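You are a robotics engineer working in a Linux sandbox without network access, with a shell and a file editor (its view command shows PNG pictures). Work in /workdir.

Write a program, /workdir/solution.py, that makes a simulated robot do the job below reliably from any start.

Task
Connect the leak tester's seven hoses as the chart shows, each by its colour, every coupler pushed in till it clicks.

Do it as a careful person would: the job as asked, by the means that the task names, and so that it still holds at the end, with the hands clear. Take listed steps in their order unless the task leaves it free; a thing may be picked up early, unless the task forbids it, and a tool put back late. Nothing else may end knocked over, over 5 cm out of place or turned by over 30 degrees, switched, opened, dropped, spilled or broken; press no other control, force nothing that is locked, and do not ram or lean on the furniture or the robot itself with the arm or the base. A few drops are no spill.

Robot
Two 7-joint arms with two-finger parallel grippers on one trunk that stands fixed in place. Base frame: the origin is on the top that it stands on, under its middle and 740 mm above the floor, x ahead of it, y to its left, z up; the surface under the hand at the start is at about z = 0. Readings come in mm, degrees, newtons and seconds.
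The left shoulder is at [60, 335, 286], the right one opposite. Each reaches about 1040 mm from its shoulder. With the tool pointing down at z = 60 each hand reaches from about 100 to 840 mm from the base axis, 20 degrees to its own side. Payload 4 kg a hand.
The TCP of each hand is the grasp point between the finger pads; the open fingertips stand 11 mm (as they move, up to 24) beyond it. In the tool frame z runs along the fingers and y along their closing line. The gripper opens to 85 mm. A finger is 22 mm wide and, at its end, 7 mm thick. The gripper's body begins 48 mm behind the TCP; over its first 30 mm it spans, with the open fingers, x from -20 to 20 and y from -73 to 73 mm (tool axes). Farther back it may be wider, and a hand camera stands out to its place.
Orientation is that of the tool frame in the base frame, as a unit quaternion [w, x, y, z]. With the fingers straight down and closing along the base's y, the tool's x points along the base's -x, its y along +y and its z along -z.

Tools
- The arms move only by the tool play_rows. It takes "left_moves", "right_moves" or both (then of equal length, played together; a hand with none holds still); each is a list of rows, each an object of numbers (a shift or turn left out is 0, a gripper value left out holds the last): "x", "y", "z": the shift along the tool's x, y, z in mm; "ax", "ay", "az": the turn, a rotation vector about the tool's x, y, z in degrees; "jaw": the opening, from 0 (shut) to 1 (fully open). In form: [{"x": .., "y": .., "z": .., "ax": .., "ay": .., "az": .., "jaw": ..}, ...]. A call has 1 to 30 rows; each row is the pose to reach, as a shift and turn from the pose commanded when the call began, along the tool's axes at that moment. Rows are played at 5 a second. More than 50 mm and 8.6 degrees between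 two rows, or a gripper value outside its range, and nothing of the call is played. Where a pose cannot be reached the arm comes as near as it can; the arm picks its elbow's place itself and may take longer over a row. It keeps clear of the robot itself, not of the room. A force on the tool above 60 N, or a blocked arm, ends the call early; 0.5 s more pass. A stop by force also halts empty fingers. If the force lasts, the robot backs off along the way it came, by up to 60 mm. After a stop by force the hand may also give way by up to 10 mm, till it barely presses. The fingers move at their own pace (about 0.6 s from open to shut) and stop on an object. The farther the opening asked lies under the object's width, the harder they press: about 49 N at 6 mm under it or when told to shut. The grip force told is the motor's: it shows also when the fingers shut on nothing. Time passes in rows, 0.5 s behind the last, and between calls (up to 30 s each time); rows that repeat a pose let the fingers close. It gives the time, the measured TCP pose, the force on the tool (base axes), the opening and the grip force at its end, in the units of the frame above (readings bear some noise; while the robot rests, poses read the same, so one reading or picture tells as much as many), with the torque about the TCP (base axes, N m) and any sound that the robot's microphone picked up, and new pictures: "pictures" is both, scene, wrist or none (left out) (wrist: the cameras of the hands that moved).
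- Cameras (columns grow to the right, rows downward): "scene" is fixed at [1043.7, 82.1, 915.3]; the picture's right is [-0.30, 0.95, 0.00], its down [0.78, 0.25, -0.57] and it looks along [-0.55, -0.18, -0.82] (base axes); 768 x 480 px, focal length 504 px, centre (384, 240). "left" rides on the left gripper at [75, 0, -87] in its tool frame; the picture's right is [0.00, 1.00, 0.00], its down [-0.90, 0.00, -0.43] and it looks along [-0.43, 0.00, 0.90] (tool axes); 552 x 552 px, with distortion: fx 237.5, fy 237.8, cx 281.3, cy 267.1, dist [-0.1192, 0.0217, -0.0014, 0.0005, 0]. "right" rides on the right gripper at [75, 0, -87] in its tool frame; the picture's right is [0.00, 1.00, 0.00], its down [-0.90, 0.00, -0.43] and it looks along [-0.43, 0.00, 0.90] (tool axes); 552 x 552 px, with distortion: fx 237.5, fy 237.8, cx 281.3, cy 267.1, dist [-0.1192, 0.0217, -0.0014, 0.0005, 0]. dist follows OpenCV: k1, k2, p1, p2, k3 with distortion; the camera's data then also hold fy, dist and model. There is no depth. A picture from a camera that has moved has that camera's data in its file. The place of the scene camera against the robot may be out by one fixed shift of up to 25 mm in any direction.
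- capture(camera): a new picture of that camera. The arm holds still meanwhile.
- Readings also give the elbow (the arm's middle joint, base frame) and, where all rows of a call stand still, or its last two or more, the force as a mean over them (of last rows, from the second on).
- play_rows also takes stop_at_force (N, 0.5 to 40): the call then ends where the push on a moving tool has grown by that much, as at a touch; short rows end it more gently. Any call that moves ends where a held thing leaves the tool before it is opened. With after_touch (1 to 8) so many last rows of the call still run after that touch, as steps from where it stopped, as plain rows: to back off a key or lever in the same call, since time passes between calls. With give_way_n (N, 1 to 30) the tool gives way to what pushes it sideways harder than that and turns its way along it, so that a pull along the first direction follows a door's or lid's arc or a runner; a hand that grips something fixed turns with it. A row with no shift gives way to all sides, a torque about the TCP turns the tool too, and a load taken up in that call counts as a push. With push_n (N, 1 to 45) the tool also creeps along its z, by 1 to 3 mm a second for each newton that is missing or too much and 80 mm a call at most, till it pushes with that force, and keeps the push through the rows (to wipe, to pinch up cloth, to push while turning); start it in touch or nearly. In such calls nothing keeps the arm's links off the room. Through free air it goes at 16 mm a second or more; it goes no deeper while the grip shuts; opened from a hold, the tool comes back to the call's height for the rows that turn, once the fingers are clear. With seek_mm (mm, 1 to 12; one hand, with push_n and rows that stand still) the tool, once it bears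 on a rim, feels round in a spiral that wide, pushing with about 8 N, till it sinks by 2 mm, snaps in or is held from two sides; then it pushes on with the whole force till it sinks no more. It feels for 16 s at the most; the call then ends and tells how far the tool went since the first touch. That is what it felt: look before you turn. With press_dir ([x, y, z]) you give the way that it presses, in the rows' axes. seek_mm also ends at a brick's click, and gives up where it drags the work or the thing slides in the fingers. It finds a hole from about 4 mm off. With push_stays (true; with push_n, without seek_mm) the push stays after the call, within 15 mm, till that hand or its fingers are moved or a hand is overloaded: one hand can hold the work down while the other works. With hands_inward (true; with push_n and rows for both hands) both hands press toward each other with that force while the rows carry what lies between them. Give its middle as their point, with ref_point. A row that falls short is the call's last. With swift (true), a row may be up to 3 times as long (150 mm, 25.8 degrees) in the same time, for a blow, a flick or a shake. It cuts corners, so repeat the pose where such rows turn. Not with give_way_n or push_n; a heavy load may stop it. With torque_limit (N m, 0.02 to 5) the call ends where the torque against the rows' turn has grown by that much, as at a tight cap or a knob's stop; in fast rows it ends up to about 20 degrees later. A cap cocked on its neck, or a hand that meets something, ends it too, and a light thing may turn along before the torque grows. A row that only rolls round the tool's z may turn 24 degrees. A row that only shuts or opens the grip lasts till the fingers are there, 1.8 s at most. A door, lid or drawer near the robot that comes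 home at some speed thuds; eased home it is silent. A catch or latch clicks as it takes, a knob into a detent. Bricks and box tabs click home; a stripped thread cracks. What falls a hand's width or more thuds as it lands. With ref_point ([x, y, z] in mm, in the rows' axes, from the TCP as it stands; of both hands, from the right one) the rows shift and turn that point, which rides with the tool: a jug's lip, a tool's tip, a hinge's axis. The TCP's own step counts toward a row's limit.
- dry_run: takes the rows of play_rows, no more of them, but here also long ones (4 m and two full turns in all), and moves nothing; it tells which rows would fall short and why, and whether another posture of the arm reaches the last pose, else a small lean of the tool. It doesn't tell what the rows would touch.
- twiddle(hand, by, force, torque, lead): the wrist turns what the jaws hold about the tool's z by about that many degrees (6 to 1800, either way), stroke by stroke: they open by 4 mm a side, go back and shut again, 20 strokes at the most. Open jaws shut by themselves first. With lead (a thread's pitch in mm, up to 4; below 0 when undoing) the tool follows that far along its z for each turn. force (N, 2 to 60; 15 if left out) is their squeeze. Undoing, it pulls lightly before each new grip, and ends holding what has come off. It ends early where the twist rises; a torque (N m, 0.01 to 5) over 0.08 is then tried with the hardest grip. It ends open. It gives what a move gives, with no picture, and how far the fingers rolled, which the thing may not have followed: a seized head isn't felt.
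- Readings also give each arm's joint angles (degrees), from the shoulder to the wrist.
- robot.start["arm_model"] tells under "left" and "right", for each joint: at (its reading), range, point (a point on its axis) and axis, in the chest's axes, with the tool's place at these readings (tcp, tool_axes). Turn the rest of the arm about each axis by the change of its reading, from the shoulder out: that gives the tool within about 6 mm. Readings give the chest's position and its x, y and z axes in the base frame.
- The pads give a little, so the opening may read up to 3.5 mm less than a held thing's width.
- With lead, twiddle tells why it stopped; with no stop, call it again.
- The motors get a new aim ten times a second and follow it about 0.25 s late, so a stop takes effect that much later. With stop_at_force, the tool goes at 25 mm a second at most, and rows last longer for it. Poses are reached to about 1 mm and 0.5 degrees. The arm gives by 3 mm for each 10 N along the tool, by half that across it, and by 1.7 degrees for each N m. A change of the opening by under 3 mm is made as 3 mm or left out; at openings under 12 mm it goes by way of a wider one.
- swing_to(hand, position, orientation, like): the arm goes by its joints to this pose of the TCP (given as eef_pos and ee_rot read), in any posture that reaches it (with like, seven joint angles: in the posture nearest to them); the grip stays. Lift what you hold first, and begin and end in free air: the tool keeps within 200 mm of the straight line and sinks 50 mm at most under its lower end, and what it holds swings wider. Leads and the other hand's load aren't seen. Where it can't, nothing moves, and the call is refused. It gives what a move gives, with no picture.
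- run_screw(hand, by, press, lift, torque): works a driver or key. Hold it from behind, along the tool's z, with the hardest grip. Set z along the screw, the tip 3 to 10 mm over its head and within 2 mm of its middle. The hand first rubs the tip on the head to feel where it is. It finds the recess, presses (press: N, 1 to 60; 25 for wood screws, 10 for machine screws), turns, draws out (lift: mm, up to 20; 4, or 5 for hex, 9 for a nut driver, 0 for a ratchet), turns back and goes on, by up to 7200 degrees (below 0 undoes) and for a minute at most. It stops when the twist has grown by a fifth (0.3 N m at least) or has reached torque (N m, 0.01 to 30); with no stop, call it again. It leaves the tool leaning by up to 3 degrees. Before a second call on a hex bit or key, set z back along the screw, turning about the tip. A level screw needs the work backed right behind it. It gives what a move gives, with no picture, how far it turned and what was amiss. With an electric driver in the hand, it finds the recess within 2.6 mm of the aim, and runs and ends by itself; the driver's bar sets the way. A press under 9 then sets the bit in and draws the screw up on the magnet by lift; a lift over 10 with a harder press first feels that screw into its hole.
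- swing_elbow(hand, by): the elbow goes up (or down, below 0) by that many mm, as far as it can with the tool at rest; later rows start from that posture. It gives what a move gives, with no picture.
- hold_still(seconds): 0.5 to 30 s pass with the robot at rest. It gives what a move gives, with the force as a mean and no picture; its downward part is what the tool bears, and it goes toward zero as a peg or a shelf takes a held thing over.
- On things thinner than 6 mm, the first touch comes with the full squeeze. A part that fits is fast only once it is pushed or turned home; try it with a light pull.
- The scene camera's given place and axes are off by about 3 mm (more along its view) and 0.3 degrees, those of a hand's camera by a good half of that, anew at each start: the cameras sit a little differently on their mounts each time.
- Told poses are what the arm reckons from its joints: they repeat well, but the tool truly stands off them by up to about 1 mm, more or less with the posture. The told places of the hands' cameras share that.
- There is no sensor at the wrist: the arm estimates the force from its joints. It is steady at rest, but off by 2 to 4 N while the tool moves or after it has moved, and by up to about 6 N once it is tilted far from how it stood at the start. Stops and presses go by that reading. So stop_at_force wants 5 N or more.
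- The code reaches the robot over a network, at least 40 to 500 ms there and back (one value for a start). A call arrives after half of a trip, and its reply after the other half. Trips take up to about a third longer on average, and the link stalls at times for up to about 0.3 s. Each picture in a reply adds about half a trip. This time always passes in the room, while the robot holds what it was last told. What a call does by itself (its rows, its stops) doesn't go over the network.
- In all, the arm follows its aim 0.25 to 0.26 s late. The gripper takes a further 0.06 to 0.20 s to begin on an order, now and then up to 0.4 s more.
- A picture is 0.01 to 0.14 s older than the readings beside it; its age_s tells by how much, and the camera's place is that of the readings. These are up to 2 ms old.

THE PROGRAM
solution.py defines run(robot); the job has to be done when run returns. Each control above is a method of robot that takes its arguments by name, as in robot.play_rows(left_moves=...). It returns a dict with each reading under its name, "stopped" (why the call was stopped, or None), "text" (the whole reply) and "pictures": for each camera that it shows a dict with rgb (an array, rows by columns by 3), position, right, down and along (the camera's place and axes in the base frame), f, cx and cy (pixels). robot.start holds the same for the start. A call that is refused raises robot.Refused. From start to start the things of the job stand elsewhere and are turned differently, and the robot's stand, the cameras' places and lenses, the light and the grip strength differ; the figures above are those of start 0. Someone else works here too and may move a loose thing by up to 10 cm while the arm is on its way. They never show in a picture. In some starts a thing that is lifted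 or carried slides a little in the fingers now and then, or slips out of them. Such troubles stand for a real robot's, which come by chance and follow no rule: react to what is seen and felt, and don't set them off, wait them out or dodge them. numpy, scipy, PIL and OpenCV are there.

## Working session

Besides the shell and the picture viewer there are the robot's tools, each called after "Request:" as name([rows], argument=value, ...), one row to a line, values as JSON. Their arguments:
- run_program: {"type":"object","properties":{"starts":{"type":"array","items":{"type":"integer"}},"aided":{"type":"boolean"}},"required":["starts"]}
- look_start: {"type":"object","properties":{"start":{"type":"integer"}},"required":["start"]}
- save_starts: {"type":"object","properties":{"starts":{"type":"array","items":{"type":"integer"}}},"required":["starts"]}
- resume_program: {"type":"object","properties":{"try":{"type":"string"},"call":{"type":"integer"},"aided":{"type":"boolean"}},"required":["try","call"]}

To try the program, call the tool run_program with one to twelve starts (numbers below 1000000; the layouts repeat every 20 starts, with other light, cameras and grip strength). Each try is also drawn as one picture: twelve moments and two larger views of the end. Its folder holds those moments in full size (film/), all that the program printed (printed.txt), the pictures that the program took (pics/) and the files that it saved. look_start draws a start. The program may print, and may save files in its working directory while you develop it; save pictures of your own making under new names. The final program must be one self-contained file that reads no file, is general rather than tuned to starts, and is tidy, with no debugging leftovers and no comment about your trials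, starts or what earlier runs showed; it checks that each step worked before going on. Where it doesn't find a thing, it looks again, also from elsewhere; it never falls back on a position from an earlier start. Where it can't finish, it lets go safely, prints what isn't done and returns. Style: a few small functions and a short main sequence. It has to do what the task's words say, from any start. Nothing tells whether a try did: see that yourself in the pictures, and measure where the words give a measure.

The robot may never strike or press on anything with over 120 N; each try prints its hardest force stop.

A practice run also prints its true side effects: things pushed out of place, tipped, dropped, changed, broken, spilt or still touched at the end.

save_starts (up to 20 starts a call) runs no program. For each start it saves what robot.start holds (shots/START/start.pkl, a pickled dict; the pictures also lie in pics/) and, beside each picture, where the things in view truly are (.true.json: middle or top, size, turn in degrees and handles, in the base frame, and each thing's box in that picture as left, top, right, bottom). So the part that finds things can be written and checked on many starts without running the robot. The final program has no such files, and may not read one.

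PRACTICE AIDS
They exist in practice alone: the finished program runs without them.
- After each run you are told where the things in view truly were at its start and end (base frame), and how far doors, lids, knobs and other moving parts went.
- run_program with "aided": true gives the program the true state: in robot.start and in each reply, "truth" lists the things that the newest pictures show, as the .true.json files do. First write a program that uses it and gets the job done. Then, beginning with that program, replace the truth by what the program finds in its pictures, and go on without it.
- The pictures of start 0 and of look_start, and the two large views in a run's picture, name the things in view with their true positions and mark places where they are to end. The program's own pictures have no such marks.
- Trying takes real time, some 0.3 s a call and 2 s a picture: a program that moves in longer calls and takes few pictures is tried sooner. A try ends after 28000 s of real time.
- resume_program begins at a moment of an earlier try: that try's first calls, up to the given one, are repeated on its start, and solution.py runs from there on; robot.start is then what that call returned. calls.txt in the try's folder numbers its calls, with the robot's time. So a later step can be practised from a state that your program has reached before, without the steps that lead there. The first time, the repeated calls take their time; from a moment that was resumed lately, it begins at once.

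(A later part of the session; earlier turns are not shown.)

View /workdir/v/a.png

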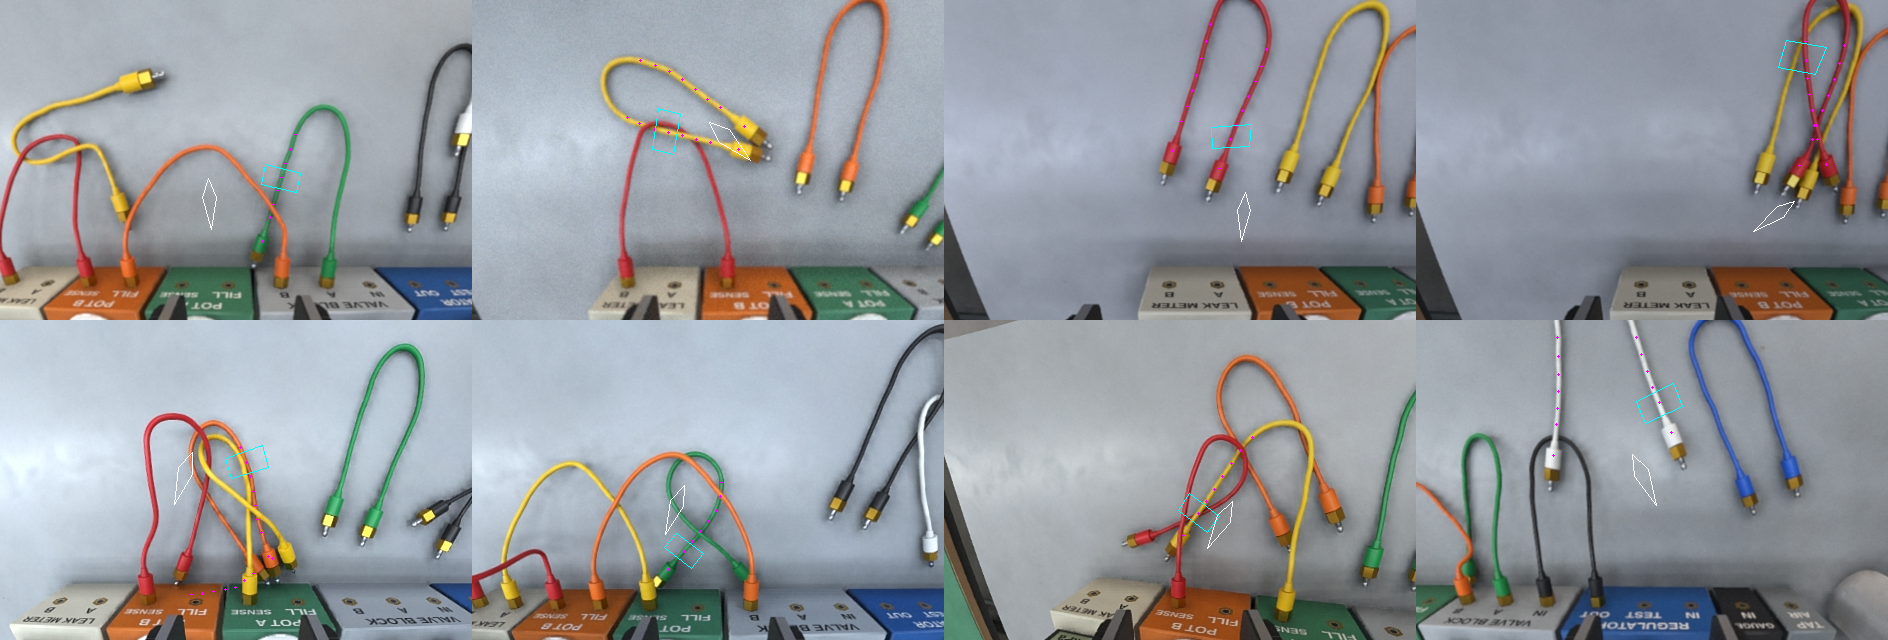

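Request:
run_program(starts=[0,1,2,3,4,5,6,7,8,9,10,11])

```text
start 0: the program ran to its end; ended at 1014 s after 641 calls; force stops 0; side effects: none; picture: runs/017_start0/film.png
truly, at the start (base frame, mm): blue hose middle [358.0, -405.0, 4.0]; blue coupler middle [272.0, -349.0, 8.0], turned 42.0 degrees; blue coupler middle [310.0, -314.0, 8.0], turned 42.0 degrees; white hose middle [334.0, -336.0, 5.0]; white coupler middle [260.0, -265.0, 8.0], turned 32.0 degrees; white coupler middle [303.0, -239.0, 8.0], turned 30.0 degrees; black hose middle [442.0, -185.0, 4.0]; black coupler middle [356.0, -130.0, 8.0], turned 43.0 degrees; black coupler middle [393.0, -95.0, 8.0], turned 43.0 degrees; green hose middle [546.0, -88.0, 4.0]; green coupler middle [457.0, -38.0, 8.0], turned 46.0 degrees; green coupler middle [493.0, 0.0, 8.0], turned 46.0 degrees; orange hose middle [669.0, 1.0, 4.0]; orange coupler middle [567.0, -1.0, 8.0], turned 76.0 degrees; orange coupler middle [579.0, 49.0, 8.0], turned 76.0 degrees; yellow hose middle [743.0, 78.0, 6.0]
truly, at the end (base frame, mm): blue hose middle [288.0, -284.0, 33.0]; blue coupler middle [179.0, -258.0, 49.0], turned 45.0 degrees; blue coupler middle [261.0, -176.0, 50.0], turned 45.0 degrees; white hose middle [326.0, -246.0, 32.0]; white coupler middle [220.0, -217.0, 49.0], turned 45.0 degrees; white coupler middle [298.0, -140.0, 50.0], turned 44.0 degrees; black hose middle [426.0, -150.0, 33.0]; black coupler middle [335.0, -103.0, 49.0], turned 44.0 degrees; black coupler middle [376.0, -62.0, 50.0], turned 45.0 degrees; green hose middle [520.0, -52.0, 30.0]; green coupler middle [413.0, -25.0, 49.0], turned 45.0 degrees; green coupler middle [490.0, 53.0, 50.0], turned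 44.0 degrees; orange hose middle [572.0, 7.0, 38.0]; orange coupler middle [449.0, 12.0, 50.0], turned 46.0 degrees; orange coupler middle [568.0, 130.0, 49.0], turned 44.0 degrees; yellow hose middle [635.0, 100.0, 63.0]
not connected: [11, 13] tries 25 pops 0

start 1: the program ran to its end; ended at 1180 s after 675 calls; force stops 0; side effects: none; picture: runs/017_start1/film.png
truly, at the start (base frame, mm): blue hose middle [377.0, -346.0, 3.0]; blue coupler middle [273.0, -340.0, 8.0], turned 72.0 degrees; blue coupler middle [292.0, -291.0, 8.0], turned 72.0 degrees; white hose middle [471.0, -326.0, 5.0]; white coupler middle [387.0, -271.0, 8.0], turned 43.0 degrees; white coupler middle [416.0, -239.0, 9.0], turned 46.0 degrees; black hose middle [434.0, -235.0, 4.0]; black coupler middle [343.0, -188.0, 8.0], turned 47.0 degrees; black coupler middle [378.0, -149.0, 8.0], turned 48.0 degrees; green hose middle [488.0, -141.0, 4.0]; green coupler middle [432.0, -55.0, 8.0], turned 19.0 degrees; green coupler middle [481.0, -39.0, 8.0], turned 19.0 degrees; orange hose middle [659.0, -59.0, 3.0]; orange coupler middle [578.0, 4.0, 8.0], turned 38.0 degrees; orange coupler middle [619.0, 35.0, 8.0], turned 38.0 degrees; yellow hose middle [746.0, 14.0, 4.0]
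truly, at the end (base frame, mm): blue hose middle [288.0, -284.0, 33.0]; blue coupler middle [179.0, -258.0, 50.0], turned 45.0 degrees; blue coupler middle [261.0, -176.0, 50.0], turned 44.0 degrees; white hose middle [331.0, -239.0, 35.0]; white coupler middle [220.0, -217.0, 50.0], turned 46.0 degrees; white coupler middle [298.0, -139.0, 49.0], turned 46.0 degrees; black hose middle [410.0, -160.0, 29.0]; black coupler middle [334.0, -103.0, 50.0], turned 42.0 degrees; black coupler middle [375.0, -62.0, 50.0], turned 44.0 degrees; green hose middle [519.0, -51.0, 27.0]; green coupler middle [413.0, -25.0, 49.0], turned 45.0 degrees; green coupler middle [490.0, 53.0, 50.0], turned 44.0 degrees; orange hose middle [571.0, 8.0, 33.0]; orange coupler middle [449.0, 12.0, 50.0], turned 46.0 degrees; orange coupler middle [568.0, 130.0, 50.0], turned 44.0 degrees; yellow hose middle [629.0, 36.0, 26.0]
not connected: [12] tries 25 pops 0

start 2: the program crashed; ended at 875 s after 490 calls; force stops 13, the hardest at 104 N; side effects: lt blue hose is still touched; picture: runs/017_start2/film.png
truly, at the start (base frame, mm): blue hose middle [215.0, -416.0, 3.0]; blue coupler middle [161.0, -328.0, 8.0], turned 17.0 degrees; blue coupler middle [211.0, -313.0, 8.0], turned 17.0 degrees; white hose middle [448.0, -297.0, 9.0]; white coupler middle [347.0, -288.0, 8.0], turned 70.0 degrees; white coupler middle [361.0, -245.0, 8.0], turned 73.0 degrees; black hose middle [493.0, -271.0, 21.0]; black coupler middle [451.0, -179.0, 8.0], turned 30.0 degrees; black coupler middle [489.0, -174.0, 10.0], turned 92.0 degrees; green hose middle [453.0, -194.0, 4.0]; green coupler middle [366.0, -141.0, 8.0], turned 41.0 degrees; green coupler middle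 [403.0, -103.0, 8.0], turned 44.0 degrees; orange hose middle [545.0, -84.0, 3.0]; orange coupler middle [461.0, -27.0, 8.0], turned 41.0 degrees; orange coupler middle [500.0, 7.0, 8.0], turned 41.0 degrees; yellow hose middle [713.0, 58.0, 3.0]
truly, at the end (base frame, mm): blue hose middle [275.0, -228.0, 111.0]; blue coupler middle [180.0, -258.0, 51.0], turned 48.0 degrees; blue coupler middle [262.0, -177.0, 51.0], turned 45.0 degrees; white hose middle [315.0, -272.0, 19.0]; white coupler middle [220.0, -217.0, 50.0], turned 46.0 degrees; white coupler middle [320.0, -159.0, 8.0], turned 14.0 degrees; black hose middle [516.0, -132.0, 12.0]; black coupler middle [552.0, -35.0, 10.0], turned -38.0 degrees; black coupler middle [607.0, -77.0, 8.0], turned -44.0 degrees; green hose middle [517.0, -52.0, 34.0]; green coupler middle [412.0, -25.0, 50.0], turned 45.0 degrees; green coupler middle [490.0, 53.0, 50.0], turned 44.0 degrees; orange hose middle [557.0, 32.0, 78.0]; orange coupler middle [450.0, 12.0, 49.0], turned 45.0 degrees; orange coupler middle [568.0, 130.0, 50.0], turned 44.0 degrees; yellow hose middle [642.0, 80.0, 41.0]
Traceback (most recent call last):
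  File "solution.py", line 849, in run
    arm.park()
    ~~~~~~~~^^
  File "solution.py", line 453, in park
    self.travel(np.array([-20, -5, 0, 72, 0, 100, self.read("joint angles")[6]]))
    ~~~~~~~~~~~^^^^^^^^^^^^^^^^^^^^^^^^^^^^^^^^^^^^^^^^^^^^^^^^^^^^^^^^^^^^^^^^^^
  File "solution.py", line 439, in travel
    self.swing(aim, stop)
    ~~~~~~~~~~^^^^^^^^^^^
  File "solution.py", line 429, in swing
    raise Setback(f"the {self.name} arm was stopped: {stopped}")
<run_path>.Setback: the right arm was stopped: stopped (right hand): the force on the tool passed its limit at 89 N (the readings are from after the stop); the commanded pose is now the measured one

start 3: the program ran to its end; ended at 1016 s after 667 calls; force stops 0; side effects: none; picture: runs/017_start3/film.png
truly, at the start (base frame, mm): blue hose middle [843.0, -154.0, 3.0]; blue coupler middle [754.0, -206.0, 8.0], turned 105.0 degrees; blue coupler middle [741.0, -156.0, 8.0], turned 105.0 degrees; white hose middle [668.0, -28.0, 5.0]; white coupler middle [655.0, -132.0, 8.0], turned 159.0 degrees; white coupler middle [611.0, -110.0, 8.0], turned 159.0 degrees; black hose middle [656.0, 47.0, 5.0]; black coupler middle [578.0, -14.0, 8.0], turned 113.0 degrees; black coupler middle [554.0, 25.0, 8.0], turned 115.0 degrees; green hose middle [515.0, 142.0, 7.0]; green coupler middle [475.0, 51.0, 8.0], turned 143.0 degrees; green coupler middle [434.0, 82.0, 8.0], turned 143.0 degrees; orange hose middle [585.0, 226.0, 3.0]; orange coupler middle [541.0, 133.0, 8.0], turned 140.0 degrees; orange coupler middle [502.0, 166.0, 8.0], turned 140.0 degrees; yellow hose middle [549.0, 304.0, 3.0]
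truly, at the end (base frame, mm): blue hose middle [688.0, -127.0, 38.0]; blue coupler middle [682.0, -245.0, 50.0], turned 137.0 degrees; blue coupler middle [600.0, -163.0, 50.0], turned 137.0 degrees; white hose middle [668.0, -96.0, 35.0]; white coupler middle [641.0, -204.0, 50.0], turned 136.0 degrees; white coupler middle [564.0, -126.0, 49.0], turned 136.0 degrees; black hose middle [587.0, -19.0, 41.0]; black coupler middle [527.0, -89.0, 51.0], turned 136.0 degrees; black coupler middle [486.0, -49.0, 50.0], turned 134.0 degrees; green hose middle [454.0, 64.0, 90.0]; green coupler middle [449.0, -12.0, 51.0], turned 136.0 degrees; green coupler middle [372.0, 66.0, 51.0], turned 134.0 degrees; orange hose middle [417.0, 146.0, 35.0]; orange coupler middle [412.0, 25.0, 50.0], turned 134.0 degrees; orange coupler middle [294.0, 143.0, 50.0], turned 134.0 degrees; yellow hose middle [550.0, 305.0, 3.0]
not connected: [9, 12] tries 25 pops 0

start 4: the program ran to its end; ended at 939 s after 556 calls; force stops 0; side effects: none; picture: runs/017_start4/film.png
truly, at the start (base frame, mm): blue hose middle [312.0, -379.0, 3.0]; blue coupler middle [232.0, -314.0, 8.0], turned 36.0 degrees; blue coupler middle [274.0, -283.0, 8.0], turned 36.0 degrees; white hose middle [393.0, -354.0, 4.0]; white coupler middle [345.0, -263.0, 8.0], turned 13.0 degrees; white coupler middle [396.0, -251.0, 8.0], turned 13.0 degrees; black hose middle [494.0, -164.0, 5.0]; black coupler middle [391.0, -151.0, 8.0], turned 69.0 degrees; black coupler middle [412.0, -106.0, 9.0], turned 69.0 degrees; green hose middle [549.0, -137.0, 5.0]; green coupler middle [474.0, -75.0, 8.0], turned 36.0 degrees; green coupler middle [504.0, -42.0, 8.0], turned 37.0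 degrees; orange hose middle [631.0, -55.0, 4.0]; orange coupler middle [534.0, -20.0, 8.0], turned 56.0 degrees; orange coupler middle [564.0, 23.0, 8.0], turned 56.0 degrees; yellow hose middle [694.0, -15.0, 4.0]
truly, at the end (base frame, mm): blue hose middle [288.0, -284.0, 33.0]; blue coupler middle [179.0, -258.0, 49.0], turned 45.0 degrees; blue coupler middle [261.0, -176.0, 50.0], turned 45.0 degrees; white hose middle [326.0, -247.0, 34.0]; white coupler middle [220.0, -217.0, 50.0], turned 46.0 degrees; white coupler middle [298.0, -139.0, 49.0], turned 46.0 degrees; black hose middle [428.0, -143.0, 26.0]; black coupler middle [335.0, -102.0, 50.0], turned 46.0 degrees; black coupler middle [376.0, -61.0, 50.0], turned 47.0 degrees; green hose middle [485.0, -43.0, 90.0]; green coupler middle [412.0, -25.0, 50.0], turned 44.0 degrees; green coupler middle [490.0, 52.0, 50.0], turned 44.0 degrees; orange hose middle [575.0, 10.0, 48.0]; orange coupler middle [450.0, 12.0, 50.0], turned 46.0 degrees; orange coupler middle [568.0, 130.0, 50.0], turned 43.0 degrees; yellow hose middle [645.0, 83.0, 59.0]
not connected: [] tries 19 pops 0

start 5: the program ran to its end; ended at 816 s after 537 calls; force stops 0; side effects: none; picture: runs/017_start5/film.png
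truly, at the start (base frame, mm): blue hose middle [223.0, -411.0, 3.0]; blue coupler middle [170.0, -323.0, 8.0], turned 16.0 degrees; blue coupler middle [220.0, -308.0, 8.0], turned 16.0 degrees; white hose middle [447.0, -336.0, 3.0]; white coupler middle [371.0, -267.0, 8.0], turned 33.0 degrees; white coupler middle [414.0, -239.0, 8.0], turned 33.0 degrees; black hose middle [427.0, -224.0, 4.0]; black coupler middle [333.0, -175.0, 8.0], turned 23.0 degrees; black coupler middle [381.0, -155.0, 8.0], turned 23.0 degrees; green hose middle [527.0, -143.0, 4.0]; green coupler middle [437.0, -93.0, 8.0], turned 46.0 degrees; green coupler middle [473.0, -56.0, 8.0], turned 46.0 degrees; orange hose middle [653.0, -96.0, 3.0]; orange coupler middle [585.0, -20.0, 8.0], turned 27.0 degrees; orange coupler middle [631.0, 4.0, 8.0], turned 27.0 degrees; yellow hose middle [736.0, 36.0, 3.0]
truly, at the end (base frame, mm): blue hose middle [288.0, -284.0, 33.0]; blue coupler middle [179.0, -258.0, 50.0], turned 45.0 degrees; blue coupler middle [261.0, -176.0, 50.0], turned 44.0 degrees; white hose middle [325.0, -247.0, 34.0]; white coupler middle [220.0, -217.0, 50.0], turned 46.0 degrees; white coupler middle [298.0, -139.0, 50.0], turned 46.0 degrees; black hose middle [442.0, -115.0, 41.0]; black coupler middle [335.0, -103.0, 49.0], turned 45.0 degrees; black coupler middle [375.0, -62.0, 50.0], turned 44.0 degrees; green hose middle [520.0, -53.0, 34.0]; green coupler middle [412.0, -25.0, 50.0], turned 45.0 degrees; green coupler middle [490.0, 53.0, 50.0], turned 44.0 degrees; orange hose middle [571.0, 8.0, 32.0]; orange coupler middle [449.0, 12.0, 50.0], turned 46.0 degrees; orange coupler middle [568.0, 130.0, 50.0], turned 44.0 degrees; yellow hose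 middle [640.0, 79.0, 39.0]
not connected: [] tries 18 pops 0

start 6: the program ran to its end; ended at 1160 s after 724 calls; force stops 0; side effects: none; picture: runs/017_start6/film.png
truly, at the start (base frame, mm): blue hose middle [355.0, -329.0, 4.0]; blue coupler middle [253.0, -329.0, 8.0], turned 75.0 degrees; blue coupler middle [266.0, -278.0, 8.0], turned 75.0 degrees; white hose middle [469.0, -323.0, 3.0]; white coupler middle [376.0, -280.0, 8.0], turned 50.0 degrees; white coupler middle [408.0, -240.0, 8.0], turned 51.0 degrees; black hose middle [512.0, -239.0, 4.0]; black coupler middle [426.0, -183.0, 8.0], turned 42.0 degrees; black coupler middle [465.0, -148.0, 8.0], turned 42.0 degrees; green hose middle [506.0, -124.0, 4.0]; green coupler middle [422.0, -64.0, 8.0], turned 40.0 degrees; green coupler middle [462.0, -31.0, 8.0], turned 40.0 degrees; orange hose middle [589.0, -79.0, 3.0]; orange coupler middle [538.0, 10.0, 8.0], turned 15.0 degrees; orange coupler middle [589.0, 23.0, 8.0], turned 15.0 degrees; yellow hose middle [753.0, -26.0, 3.0]
truly, at the end (base frame, mm): blue hose middle [288.0, -284.0, 33.0]; blue coupler middle [179.0, -258.0, 50.0], turned 45.0 degrees; blue coupler middle [261.0, -176.0, 50.0], turned 45.0 degrees; white hose middle [327.0, -246.0, 37.0]; white coupler middle [220.0, -217.0, 50.0], turned 46.0 degrees; white coupler middle [298.0, -139.0, 51.0], turned 46.0 degrees; black hose middle [358.0, -143.0, 70.0]; black coupler middle [334.0, -103.0, 49.0], turned 43.0 degrees; black coupler middle [375.0, -62.0, 50.0], turned 44.0 degrees; green hose middle [479.0, -38.0, 92.0]; green coupler middle [413.0, -25.0, 49.0], turned 44.0 degrees; green coupler middle [490.0, 53.0, 50.0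], turned 44.0 degrees; orange hose middle [573.0, 10.0, 32.0]; orange coupler middle [450.0, 12.0, 49.0], turned 45.0 degrees; orange coupler middle [568.0, 130.0, 50.0], turned 43.0 degrees; yellow hose middle [616.0, 58.0, 33.0]
not connected: [12] tries 25 pops 0

start 7: the program ran to its end; ended at 959 s after 593 calls; force stops 0; side effects: none; picture: runs/017_start7/film.png
truly, at the start (base frame, mm): blue hose middle [300.0, -358.0, 3.0]; blue coupler middle [197.0, -349.0, 8.0], turned 70.0 degrees; blue coupler middle [215.0, -300.0, 8.0], turned 70.0 degrees; white hose middle [421.0, -353.0, 5.0]; white coupler middle [346.0, -281.0, 8.0], turned 32.0 degrees; white coupler middle [399.0, -252.0, 9.0], turned 26.0 degrees; black hose middle [399.0, -261.0, 4.0]; black coupler middle [315.0, -204.0, 8.0], turned 39.0 degrees; black coupler middle [353.0, -168.0, 8.0], turned 41.0 degrees; green hose middle [485.0, -187.0, 4.0]; green coupler middle [400.0, -129.0, 8.0], turned 41.0 degrees; green coupler middle [440.0, -95.0, 8.0], turned 41.0 degrees; orange hose middle [678.0, -8.0, 5.0]; orange coupler middle [574.0, 3.0, 8.0], turned 72.0 degrees; orange coupler middle [593.0, 41.0, 9.0], turned 75.0 degrees; yellow hose middle [712.0, 44.0, 6.0]
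truly, at the end (base frame, mm): blue hose middle [261.0, -260.0, 95.0]; blue coupler middle [179.0, -258.0, 51.0], turned 47.0 degrees; blue coupler middle [261.0, -176.0, 51.0], turned 46.0 degrees; white hose middle [327.0, -247.0, 35.0]; white coupler middle [220.0, -217.0, 50.0], turned 46.0 degrees; white coupler middle [298.0, -139.0, 51.0], turned 45.0 degrees; black hose middle [426.0, -150.0, 32.0]; black coupler middle [335.0, -103.0, 49.0], turned 45.0 degrees; black coupler middle [375.0, -62.0, 50.0], turned 45.0 degrees; green hose middle [487.0, -46.0, 87.0]; green coupler middle [413.0, -25.0, 49.0], turned 44.0 degrees; green coupler middle [490.0, 53.0, 50.0], turned 46.0 degrees; orange hose middle [569.0, 5.0, 45.0]; orange coupler middle [568.0, 131.0, 50.0], turned -136.0 degrees; orange coupler middle [449.0, 12.0, 49.0], turned -136.0 degrees; yellow hose middle [647.0, 85.0, 31.0]
not connected: [] tries 21 pops 0

start 8: the program crashed; ended at 810 s after 500 calls; force stops 1, the hardest at 74 N; side effects: none; picture: runs/017_start8/film.png
truly, at the start (base frame, mm): blue hose middle [386.0, -392.0, 3.0]; blue coupler middle [286.0, -370.0, 8.0], turned 62.0 degrees; blue coupler middle [310.0, -324.0, 8.0], turned 62.0 degrees; white hose middle [377.0, -296.0, 4.0]; white coupler middle [314.0, -215.0, 8.0], turned 23.0 degrees; white coupler middle [361.0, -194.0, 8.0], turned 24.0 degrees; black hose middle [469.0, -221.0, 4.0]; black coupler middle [393.0, -152.0, 8.0], turned 33.0 degrees; black coupler middle [437.0, -123.0, 8.0], turned 33.0 degrees; green hose middle [609.0, -103.0, 4.0]; green coupler middle [507.0, -92.0, 8.0], turned 69.0 degrees; green coupler middle [525.0, -44.0, 8.0], turned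 69.0 degrees; orange hose middle [676.0, -39.0, 3.0]; orange coupler middle [582.0, -1.0, 8.0], turned 54.0 degrees; orange coupler middle [612.0, 40.0, 8.0], turned 54.0 degrees; yellow hose middle [767.0, 11.0, 3.0]
truly, at the end (base frame, mm): blue hose middle [288.0, -285.0, 35.0]; blue coupler middle [179.0, -258.0, 49.0], turned 45.0 degrees; blue coupler middle [261.0, -176.0, 50.0], turned 45.0 degrees; white hose middle [325.0, -247.0, 31.0]; white coupler middle [220.0, -217.0, 50.0], turned 46.0 degrees; white coupler middle [298.0, -140.0, 49.0], turned 45.0 degrees; black hose middle [426.0, -150.0, 33.0]; black coupler middle [335.0, -103.0, 49.0], turned 45.0 degrees; black coupler middle [376.0, -62.0, 50.0], turned 45.0 degrees; green hose middle [519.0, -53.0, 30.0]; green coupler middle [413.0, -25.0, 50.0], turned 45.0 degrees; green coupler middle [491.0, 53.0, 49.0], turned 45.0 degrees; orange hose middle [573.0, 8.0, 36.0]; orange coupler middle [450.0, 12.0, 50.0], turned 46.0 degrees; orange coupler middle [568.0, 130.0, 50.0], turned 44.0 degrees; yellow hose middle [644.0, 81.0, 45.0]
Traceback (most recent call last):
  File "solution.py", line 849, in run
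    arm.park()
    ~~~~~~~~^^
  File "solution.py", line 453, in park
    self.travel(np.array([-20, -5, 0, 72, 0, 100, self.read("joint angles")[6]]))
    ~~~~~~~~~~~^^^^^^^^^^^^^^^^^^^^^^^^^^^^^^^^^^^^^^^^^^^^^^^^^^^^^^^^^^^^^^^^^^
  File "solution.py", line 439, in travel
    self.swing(aim, stop)
    ~~~~~~~~~~^^^^^^^^^^^
  File "solution.py", line 429, in swing
    raise Setback(f"the {self.name} arm was stopped: {stopped}")
<run_path>.Setback: the left arm was stopped: stopped (left hand): the force on the tool passed its limit at 74 N (the readings are from after the stop); the commanded pose is now the measured one

start 9: the program ran to its end; ended at 1111 s after 668 calls; force stops 0; side effects: none; picture: runs/017_start9/film.png
truly, at the start (base frame, mm): blue hose middle [396.0, -421.0, 3.0]; blue coupler middle [300.0, -386.0, 8.0], turned 56.0 degrees; blue coupler middle [329.0, -344.0, 8.0], turned 53.0 degrees; white hose middle [388.0, -330.0, 4.0]; white coupler middle [314.0, -258.0, 8.0], turned 30.0 degrees; white coupler middle [359.0, -231.0, 8.0], turned 31.0 degrees; black hose middle [476.0, -238.0, 7.0]; black coupler middle [396.0, -186.0, 9.0], turned -115.0 degrees; black coupler middle [428.0, -154.0, 8.0], turned -157.0 degrees; green hose middle [510.0, -153.0, 3.0]; green coupler middle [454.0, -69.0, 8.0], turned 18.0 degrees; green coupler middle [503.0, -49.0, 8.0], turned 17.0 degrees; orange hose middle [655.0, 24.0, 3.0]; orange coupler middle [553.0, 18.0, 8.0], turned 78.0 degrees; orange coupler middle [562.0, 69.0, 8.0], turned 79.0 degrees; yellow hose middle [716.0, -66.0, 4.0]
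truly, at the end (base frame, mm): blue hose middle [289.0, -284.0, 35.0]; blue coupler middle [179.0, -258.0, 50.0], turned 46.0 degrees; blue coupler middle [261.0, -176.0, 50.0], turned 45.0 degrees; white hose middle [325.0, -247.0, 33.0]; white coupler middle [220.0, -217.0, 50.0], turned 46.0 degrees; white coupler middle [298.0, -139.0, 50.0], turned 45.0 degrees; black hose middle [410.0, -160.0, 48.0]; black coupler middle [376.0, -62.0, 50.0], turned -136.0 degrees; black coupler middle [335.0, -103.0, 51.0], turned -136.0 degrees; green hose middle [515.0, -55.0, 56.0]; green coupler middle [412.0, -25.0, 51.0], turned 45.0 degrees; green coupler middle [490.0, 53.0, 50.0], turned 44.0 degrees; orange hose middle [571.0, 8.0, 33.0]; orange coupler middle [450.0, 12.0, 50.0], turned 46.0 degrees; orange coupler middle [568.0, 130.0, 50.0], turned 43.0 degrees; yellow hose middle [652.0, 86.0, 46.0]
not connected: [] tries 24 pops 0

start 10: the program ran to its end; ended at 895 s after 589 calls; force stops 1, the hardest at 65 N; side effects: none; picture: runs/017_start10/film.png
truly, at the start (base frame, mm): blue hose middle [304.0, -381.0, 3.0]; blue coupler middle [203.0, -360.0, 8.0], turned 64.0 degrees; blue coupler middle [226.0, -314.0, 8.0], turned 64.0 degrees; white hose middle [375.0, -253.0, 4.0]; white coupler middle [272.0, -248.0, 8.0], turned 73.0 degrees; white coupler middle [287.0, -199.0, 8.0], turned 72.0 degrees; black hose middle [427.0, -207.0, 10.0]; black coupler middle [389.0, -116.0, 8.0], turned -150.0 degrees; black coupler middle [433.0, -114.0, 9.0], turned 168.0 degrees; green hose middle [547.0, -124.0, 4.0]; green coupler middle [473.0, -52.0, 8.0], turned 31.0 degrees; green coupler middle [518.0, -25.0,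 8.0], turned 31.0 degrees; orange hose middle [627.0, -9.0, 3.0]; orange coupler middle [533.0, 29.0, 8.0], turned 55.0 degrees; orange coupler middle [562.0, 72.0, 8.0], turned 55.0 degrees; yellow hose middle [742.0, -22.0, 4.0]
truly, at the end (base frame, mm): blue hose middle [288.0, -284.0, 33.0]; blue coupler middle [179.0, -258.0, 49.0], turned 44.0 degrees; blue coupler middle [261.0, -176.0, 50.0], turned 45.0 degrees; white hose middle [319.0, -250.0, 34.0]; white coupler middle [220.0, -217.0, 50.0], turned 45.0 degrees; white coupler middle [298.0, -140.0, 50.0], turned 45.0 degrees; black hose middle [433.0, -138.0, 39.0]; black coupler middle [376.0, -62.0, 50.0], turned -134.0 degrees; black coupler middle [335.0, -103.0, 50.0], turned -135.0 degrees; green hose middle [520.0, -53.0, 35.0]; green coupler middle [412.0, -25.0, 50.0], turned 45.0 degrees; green coupler middle [490.0, 53.0, 50.0], turned 45.0 degrees; orange hose middle [521.0, 47.0, 76.0]; orange coupler middle [450.0, 12.0, 50.0], turned 47.0 degrees; orange coupler middle [568.0, 129.0, 50.0], turned 43.0 degrees; yellow hose middle [650.0, 86.0, 38.0]
not connected: [] tries 21 pops 0

start 11: the program ran to its end; ended at 1203 s after 682 calls; force stops 0; side effects: none; picture: runs/017_start11/film.png
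truly, at the start (base frame, mm): blue hose middle [702.0, -489.0, 6.0]; blue coupler middle [604.0, -462.0, 8.0], turned 60.0 degrees; blue coupler middle [630.0, -415.0, 9.0], turned 56.0 degrees; white hose middle [643.0, -419.0, 4.0]; white coupler middle [545.0, -390.0, 8.0], turned 58.0 degrees; white coupler middle [572.0, -345.0, 8.0], turned 59.0 degrees; black hose middle [660.0, -226.0, 4.0]; black coupler middle [561.0, -250.0, 8.0], turned 89.0 degrees; black coupler middle [561.0, -198.0, 8.0], turned 89.0 degrees; green hose middle [659.0, -150.0, 4.0]; green coupler middle [557.0, -133.0, 8.0], turned 66.0 degrees; green coupler middle [579.0, -86.0, 8.0], turned 66.0 degrees; orange hose middle [734.0, -5.0, 3.0]; orange coupler middle [638.0, -39.0, 8.0], turned 94.0 degrees; orange coupler middle [634.0, 13.0, 8.0], turned 94.0 degrees; yellow hose middle [712.0, 97.0, 3.0]
truly, at the end (base frame, mm): blue hose middle [672.0, -507.0, 26.0]; blue coupler middle [510.0, -455.0, 49.0], turned 92.0 degrees; blue coupler middle [834.0, -537.0, -20.0], turned -100.0 degrees; white hose middle [604.0, -342.0, 30.0]; white coupler middle [509.0, -398.0, 49.0], turned 89.0 degrees; white coupler middle [509.0, -288.0, 50.0], turned 88.0 degrees; black hose middle [607.0, -206.0, 34.0]; black coupler middle [509.0, -236.0, 50.0], turned 89.0 degrees; black coupler middle [509.0, -178.0, 50.0], turned 90.0 degrees; green hose middle [564.0, -69.0, 96.0]; green coupler middle [509.0, -125.0, 51.0], turned 92.0 degrees; green coupler middle [509.0, -15.0, 51.0], turned 91.0 degrees; orange hose middle [599.0, 10.0, 38.0]; orange coupler middle [509.0, -74.0, 50.0], turned 90.0 degrees; orange coupler middle [509.0, 94.0, 50.0], turned 89.0 degrees; yellow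 hose middle [599.0, 121.0, 37.0]
not connected: [2] tries 25 pops 0
```

```bash
cd /workdir; cat > nt.sh <<'E'
#!/bin/bash
grep -v -E "^(press|touch|    fit|way down|relaxed|  truth err)" runs/$1/notes.txt | sed -E 's/([0-9]\.[0-9]{2})[0-9]+/\1/g; s/ squint [-0-9.]+ strength \[[0-9. ]+\]//; s/ +/ /g; s/\[ /[/g; s/ \]/]/g; s/ crowd / c/; s/ 18 ([lr])/ \1/; s/ 480 ([lr])/ S\1/; s/ aside / a/; s/\] \[([0-9]+)\] found/,\1]/; s/ -?0\.0//' | cut -c1-160 | tr '\n' '|' | sed 's/|==/\n==/g; s/the [a-z]* coupler //g'; echo
E
./nt.sh 017_start0; ./nt.sh 017_start1 | tail -n 14
```

```text
[5,7] [160 59 8]y-3 [158 7 8]y-3|[9,11] [89 56 8]y-12 [101 106 8]y-14|[13,15] [63 273 8]y-3 [62 221 8]y-2|[17,19] [64 411 8]y1 [65 359 8]y0|[21,23] [116 469 8]y32 [89 513 8]y32|[25,27] [88 632 8]y27 [99 587 8]y23|[29,31] [98 696 8]y-12 [93 742 8]y-6
== black 0 48.6|[33,35] [63 273 8]y-3 [62 221 8]y-4|plan 5 r [10.9 3.7] [0 0 10 0] c0.00|plan 4 r [10.2 3.8] [0 0 10 0] c0.00|[40] hover [3. -4.8] 0 0.68|shut 0.1 15.6 a-14.0 30.0|[50] port [5.9 3.2] 1.13|PLUGGED 5
== black 0 99.9|[64,66] [52 214 8]y15|plan 4 r [13.4 3.3] [0 4 10 0] c0.00|[68] hover [0.7 1.] 1 0.78|shut -0.3 15.6 a14.0 30.0|[78] port [7.1 3.6] 1.15|PLUGGED 4
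== green 0 135.0|[91,93] [67 408 8]y0 [68 356 8]y0|plan 8 r [12.1 2.1] [0 0 10 0] c0.00|plan 6 r [12.8 2.2] [0 0 10 0] c0.00|[95] hover [0.5 0.5] 0 0.75|shut -0.1 15.6 a-14.0 30.0|[105] port [4.6 3.6] 1.12|PLUGGED 8
== green 0 172.2|[122,124] [63 359 8]y27|plan 6 r [13.2 2.3] [0 4 10 0] c0.00|[126] hover [0.2 1.5] 1 0.78|shut 15.6 a14.0 30.0|[136] port [4.8 3.2] 1.14|PLUGGED 6
== yellow 0 210.9|[152,154] [90 628 8]y27 [100 583 8]y22|plan 12 l [13.7 inf] [0 4 0 0] c0.05|plan 9 r [12.3 6.9] [0 4 0 0] c0.00|[156] hover [-0. 1.5] 0 0.67|shut 0.1 15.6 a27.0 30.0|[166] port [2.8 3.9] 1.09|PLUGGED 9
== yellow 0 251.6|[182,184] [35 631 8]y-22|plan 12 r [19.9 10.9] [0 4 25 0] c0.29|[186] hover [3. -0.7] 0 0.43|shut -0.3 15.6 a-14.0 30.0|[198] port [1.8 4.] 1.14|PLUGGED 12
== white 0 297.0|[217,219] [92 54 8]y-12 [103 103 8]y-13|plan 1 r [inf 3.1] [0 -4 15 0] c0.03|plan 3 r [12.4 1.9] [0 0 15 0] c0.00|[221] hover [1.5 0.] 0 0.7|shut 0.1 15.6 a-14.0 30.0|[231] port [7.6 3.3] 1.15|PLUGGED 3
== white 0 340.0|[246,248] [80 52 8]y39|plan 1 r [11.7 2.] [0 0 15 0] c0.00|[250] hover [0.8 1.8] 1 0.76|shut -0.2 15.6 a14.0 30.0|[260] port [7.8 3.] 1.05|PLUGGED 1
== red 0 378.7|[275,277] [138 710 8]y-67 [78 668 24]y89t-28|plan 13 l [inf inf] [0 -4 0 0] c0.01|plan 11 l [inf inf] [0 -4 0 0] c0.18|plan 11 Sr [8.5 8.3] [0 0 -30 3] c0.00|shut 0.1 a14.0 26|!! the fingers have not shut on one coupler or hose
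== red 1 411.0|[288,290] [137 712 8]y-67 [77 676 8]y-55|plan 13 l [inf inf] [0 -4 0 0] c0.00|plan 11 r [inf 12.6] [0 4 35 0] c0.00|[292] hover [0. 0.] -14|shut 1.7 14.8 a-27.0 30.0|[304] port [6.5 3.6] 0.5|!! the right arm was stopped: stopped (right hand): the held thing left the tool; the commanded pose is now the measured one
== red 2 454.5|[315,317] [147 709 8]y-70 [46 646 8]y-18|plan 13 l [inf inf] [0 -4 0 0] c0.01|plan 11 l [inf inf] [0 -4 0 0] c0.20|plan 11 Sl [7.4 7.5] [0 0 0 2] c0.00|shut -0.3 4.0 a14.0 26|lay down 75.0 586.0 -25.0 4.4|!! needs another grip
== red 3 494.0|[334,336] [154 711 8]y-70 [43 640 19]y-15t12|plan 13 l [inf inf] [0 -4 0 0] c0.00|plan 11 l [inf inf] [0 -4 0 0] c0.27|plan 11 Sl [4.1 8.7] [0 0 0 2] c0.00|shut 0.1 4.4 a14.0 26|lay down 75.0 580.0 -25.0 4.6|!! needs another grip
== red 4 525.5|[351,353] [153 719 8]y-71 [44 641 28]y-13t2|plan 13 l [inf inf] [0 -4 0 0] c0.00|plan 11 l [inf inf] [0 -4 0 0] c0.53|plan 11 Sl [8.7 11.1] [0 0 0 2] c0.00|shut -0.1 4.4 a14.0 26|lay down 75.0 581.0 -25.0 5.2|!! needs another grip
== red 5 556.1|[368,370] [153 719 8]y-72 [43 641 26]y-13t6|plan 13 l [inf inf] [0 -4 0 0] c0.00|plan 11 l [inf inf] [0 -4 0 0] c0.43|plan 11 Sl [5.6 8.5] [0 0 0 2] c0.00|shut -0.6 4.4 a14.0 26|lay down 75.0 581.0 -25.0 4.9|!! needs another grip
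== orange 0 587.6|[385,387] [116 468 8]y31 [90 511 8]y22|plan 7 r [12.3 3.8] [0 0 10 0] c0.00|plan 10 r [10.3 6.] [0 0 10 0] c0.05|[393] hover [0.2 -1.] 1 0.79|shut 0.2 15.6 a-14.0 30.0|[403] port [5.4 3.4] 1.19|PLUGGED 7
== orange 0 635.5|[419,421] [71 490 8]y-33|plan 10 r [15.6 9.9] [0 -4 10 0] c0.02|[423] hover [2.2 -0.8] 0 0.71|shut 0.1 15.6 a27.0 30.0|[435] port [4.5 3.5] 0.91|PLUGGED 10
== blue 0 684.2|[454,456] [161 56 8]y-3 [159 5 8]y-3|plan 2 r [inf 1.8] [0 0 10 0] c0.00|plan 0 r [inf 2.6] [0 -4 15 0] c0.00|[458] hover [1.8 0.5] 0 0.78|shut -0.6 15.6 a-14.0 30.0|[468] port [8.1 2.9] 1.09|PLUGGED 2
== blue 0 723.4|[482,484] [130 6 8]y62|plan 0 r [inf 2.6] [0 0 25 0] c0.00|[486] hover [1.3 2.5] 0 0.61|shut -0.5 15.6 a-14.0 30.0|[496] port [11.4 3.5] 1.17|PLUGGED 0
== red 6 762.1|[512,514] [151 678 8]y-76 [46 642 8]y-20|plan 13 l [inf inf] [0 -4 0 0] c0.00|plan 11 l [inf inf] [0 -4 0 0] c0.39|plan 13 Sr [20.3 9.5] [0 0 10 6] c0.00|shut -0.1 a-14.0 26|!! the fingers have not shut on one coupler or hose
== red 7 791.2|[525,527] [146 672 8]y-72 [46 643 8]y-18|plan 13 l [inf inf] [0 -4 0 0] c0.00|plan 11 l [inf inf] [0 -4 0 0] c0.32|plan 13 Sr [19.2 8.6] [0 0 20 1] c0.00|shut 0.1 a-14.0 26|!! the fingers have not shut on one coupler or hose
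== red 8 819.2|[538,540] [125 674 8]y-62 [52 640 26]y-13t12|plan 11 r [inf 10.5] [0 4 35 0] c0.00|plan 13 l [inf inf] [0 -4 0 0] c0.78|plan 11 Sr [15.1 8.2] [0 0 10 4] c0.00|shut 0.2 a27.0 26|!! the fingers have not shut on one coupler or hose
== red 9 847.7|[551,553] [134 691 8]y-61 [46 643 18]y-12t18|plan 13 l [inf inf] [0 -4 0 0] c0.00|plan 11 l [inf inf] [0 -4 0 0] c0.60|plan 11 Sr [9.8 9.4] [-25 0 20 1] c0.00|shut 0.4 a14.0 26|!! the fingers have not shut on one coupler or hose
== red 10 875.4|[564,566] [132 700 8]y-64 [44 645 8]y-8|plan 13 l [inf inf] [0 -4 0 0] c0.01|plan 11 l [inf inf] [0 -4 0 0] c0.30|plan 13 Sr [15.8 9.8] [-25 0 30 2] c0.00|shut 0.2 a-27.0 26|!! the fingers have not shut on one coupler or hose
== red 11 900.8|[577,579] [112 685 8]y-53 [47 642 19]y-12t16|plan 13 l [33.8 inf] [0 4 0 0] c0.00|plan 11 l [inf inf] [0 -4 0 0] c0.48|plan 11 Sr [9.7 8.1] [-25 0 20 1] c0.00|shut 0.1 a14.0 26|!! the fingers have not shut on one coupler or hose
== red 12 928.7|[590,592] [111 691 8]y-53 [44 643 8]y-9|plan 13 l [24.9 inf] [0 4 0 0] c0.00|plan 11 l [inf inf] [0 -4 0 0] c0.15|plan 11 Sl [10.6 11.3] [0 0 -10 2] c0.00|shut 1.7 a-14.0 26|!! the fingers have not shut on one coupler or hose
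== red 13 959.5|[606,608] [110 691 8]y-55 [46 634 8]y-17|plan 13 l [30.1 inf] [0 4 0 0] c0.00|plan 11 l [inf inf] [0 -4 0 0] c0.46|[610] hover [1.8 0.7] 1 0.83|shut -0.2 15.2 a14.0 30.0|[622] port [-4.2 3.1] 1.11|!! has not clicked yet|not connected: [11, 13] tries 25 pops 0|
== yellow 3 620.1|[374,376] [71 581 28]y18t-12|plan 12 l [inf inf] [0 -4 0 0] c0.41|plan 12 Sl [6.4 11.] [-25 0 0 1] c0.00|shut -0.5 4.4 a-14.0 26|lay down 90.0 566.0 5.5|!! needs another grip
== yellow 4 653.7|[391,393] [69 584 25]y8t-8|plan 12 l [24. inf] [0 -4 0 0] c0.26|plan 12 Sl [6.7 10.2] [0 0 -10 2] c0.00|shut -0.6 6.0 a-14.0 26|lay down 90.0 569.0 3.3|!! needs another grip
== yellow 5 692.0|[408,410] [69 582 23]y10t-12|plan 12 l [inf inf] [0 -4 0 0] c0.34|plan 12 Sl [6.6 10.7] [0 0 0 1] c0.00|shut -0.5 4.4 a-14.0 26|lay down 90.0 552.0 5.0|!! needs another grip
== blue 0 726.4|[425,427] [147 8 8]y27 [126 56 8]y27|plan 0 r [inf 4.3] [0 0 25 0] c0.00|plan 2 r [11.2 3.7] [0 0 10 0] c0.00|[431] hover [0.7 -1.] 1 0.72|shut 0.1 15.6 a14.0 30.0|[441] port [3.2 -6.1] 1.09|PLUGGED 2
== blue 0 778.5|[456,458] [131 1 8]y65|plan 0 r [inf 2.3] [0 0 25 0] c0.00|[461] hover [-0.2 -0.5] 0 0.6|shut -0.7 15.6 a-27.0 30.0|[471] port [3.8 -5.4] 0.91|PLUGGED 0
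== white 0 836.1|[489,491] [173 135 8]y23 [156 257 8]y-6|plan 1 r [inf 3.] [0 0 10 0] c0.08|plan 3 r [28.6 17.1] [0 0 10 0] c0.96|[493] hover [0.8 0.5] 1 0.71|shut -0.3 15.2 a-14.0 30.0|[503] port [3.2 -5.4] 0.99|PLUGGED 1
== white 0 893.5|[524,526] [150 234 8]y-71|plan 3 r [18.4 8.] [0 0 15 0] c0.34|[528] hover [0. 2.] -2 0.62|shut 3.2 15.6 a-40.0 22.0|lay down 105.0 176.0 5.7|!! needs another grip
== white 1 929.1|[542,544] [138 210 8]y-73|plan 3 r [13.9 2.9] [0 0 15 0] c0.01|[546] hover [-0.5 1.8] -2 0.62|shut 3.0 15.6 a27.0 26.0|lay down 105.0 152.0 5.4|!! needs another grip
== white 2 965.4|[560,562] [123 196 8]y-65|plan 3 r [26.7 13.3] [0 0 25 0] c0.64|plan 3 Sr [15.3 10.4] [0 0 20 5] c0.00|shut 0.3 4.0 a-14.0 26|lay down 105.0 136.0 4.3|!! needs another grip
== white 3 999.1|[578,580] [179 151 8]y-71|plan 3 r [inf 3.4] [0 0 10 0] c0.02|[582] hover [0.7 2.5] -1 0.64|shut -0.2 15.2 a-14.0 30.0|[594] port [3.2 -5.9] 1.14|PLUGGED 3
== yellow 6 1044.4|[609,611] [71 578 24]y18t-8|plan 12 l [inf inf] [0 -4 0 0] c0.41|plan 12 Sr [8.5 6.9] [0 0 -20 2] c0.00|shut -0.4 5.6 a27.0 26|lay down 90.0 563.0 4.5|!! needs another grip
== yellow 7 1085.4|[626,628] [73 580 31]y13t-8|plan 12 l [26.2 inf] [0 0 0 0] c0.52|[633] hover [-1.4 -0.2] -2 0.76|shut 1.3 a27.0 30.0|!! the fingers have not shut on one coupler or hose
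== yellow 8 1117.9|[643,645] [66 583 12]y15t-14|plan 12 l [inf inf] [0 -4 0 0] c0.05|plan 12 Sl [8.7 12.2] [-25 0 0 2] c0.00|shut -0.3 4.8 a-14.0 26|lay down 105.0 553.0 -50.0 7.1|!! needs another grip
== yellow 9 1150.0|[660,662] [77 576 18]y12t8|plan 12 l [52.6 inf] [0 4 15 0] c0.15|[664] hover [1.2 -0.5] 1 0.6|shut -0.1 a-40.0 30.0|!! the fingers have not shut on one coupler or hose|not connected: [12] tries 25 pops 0|
```

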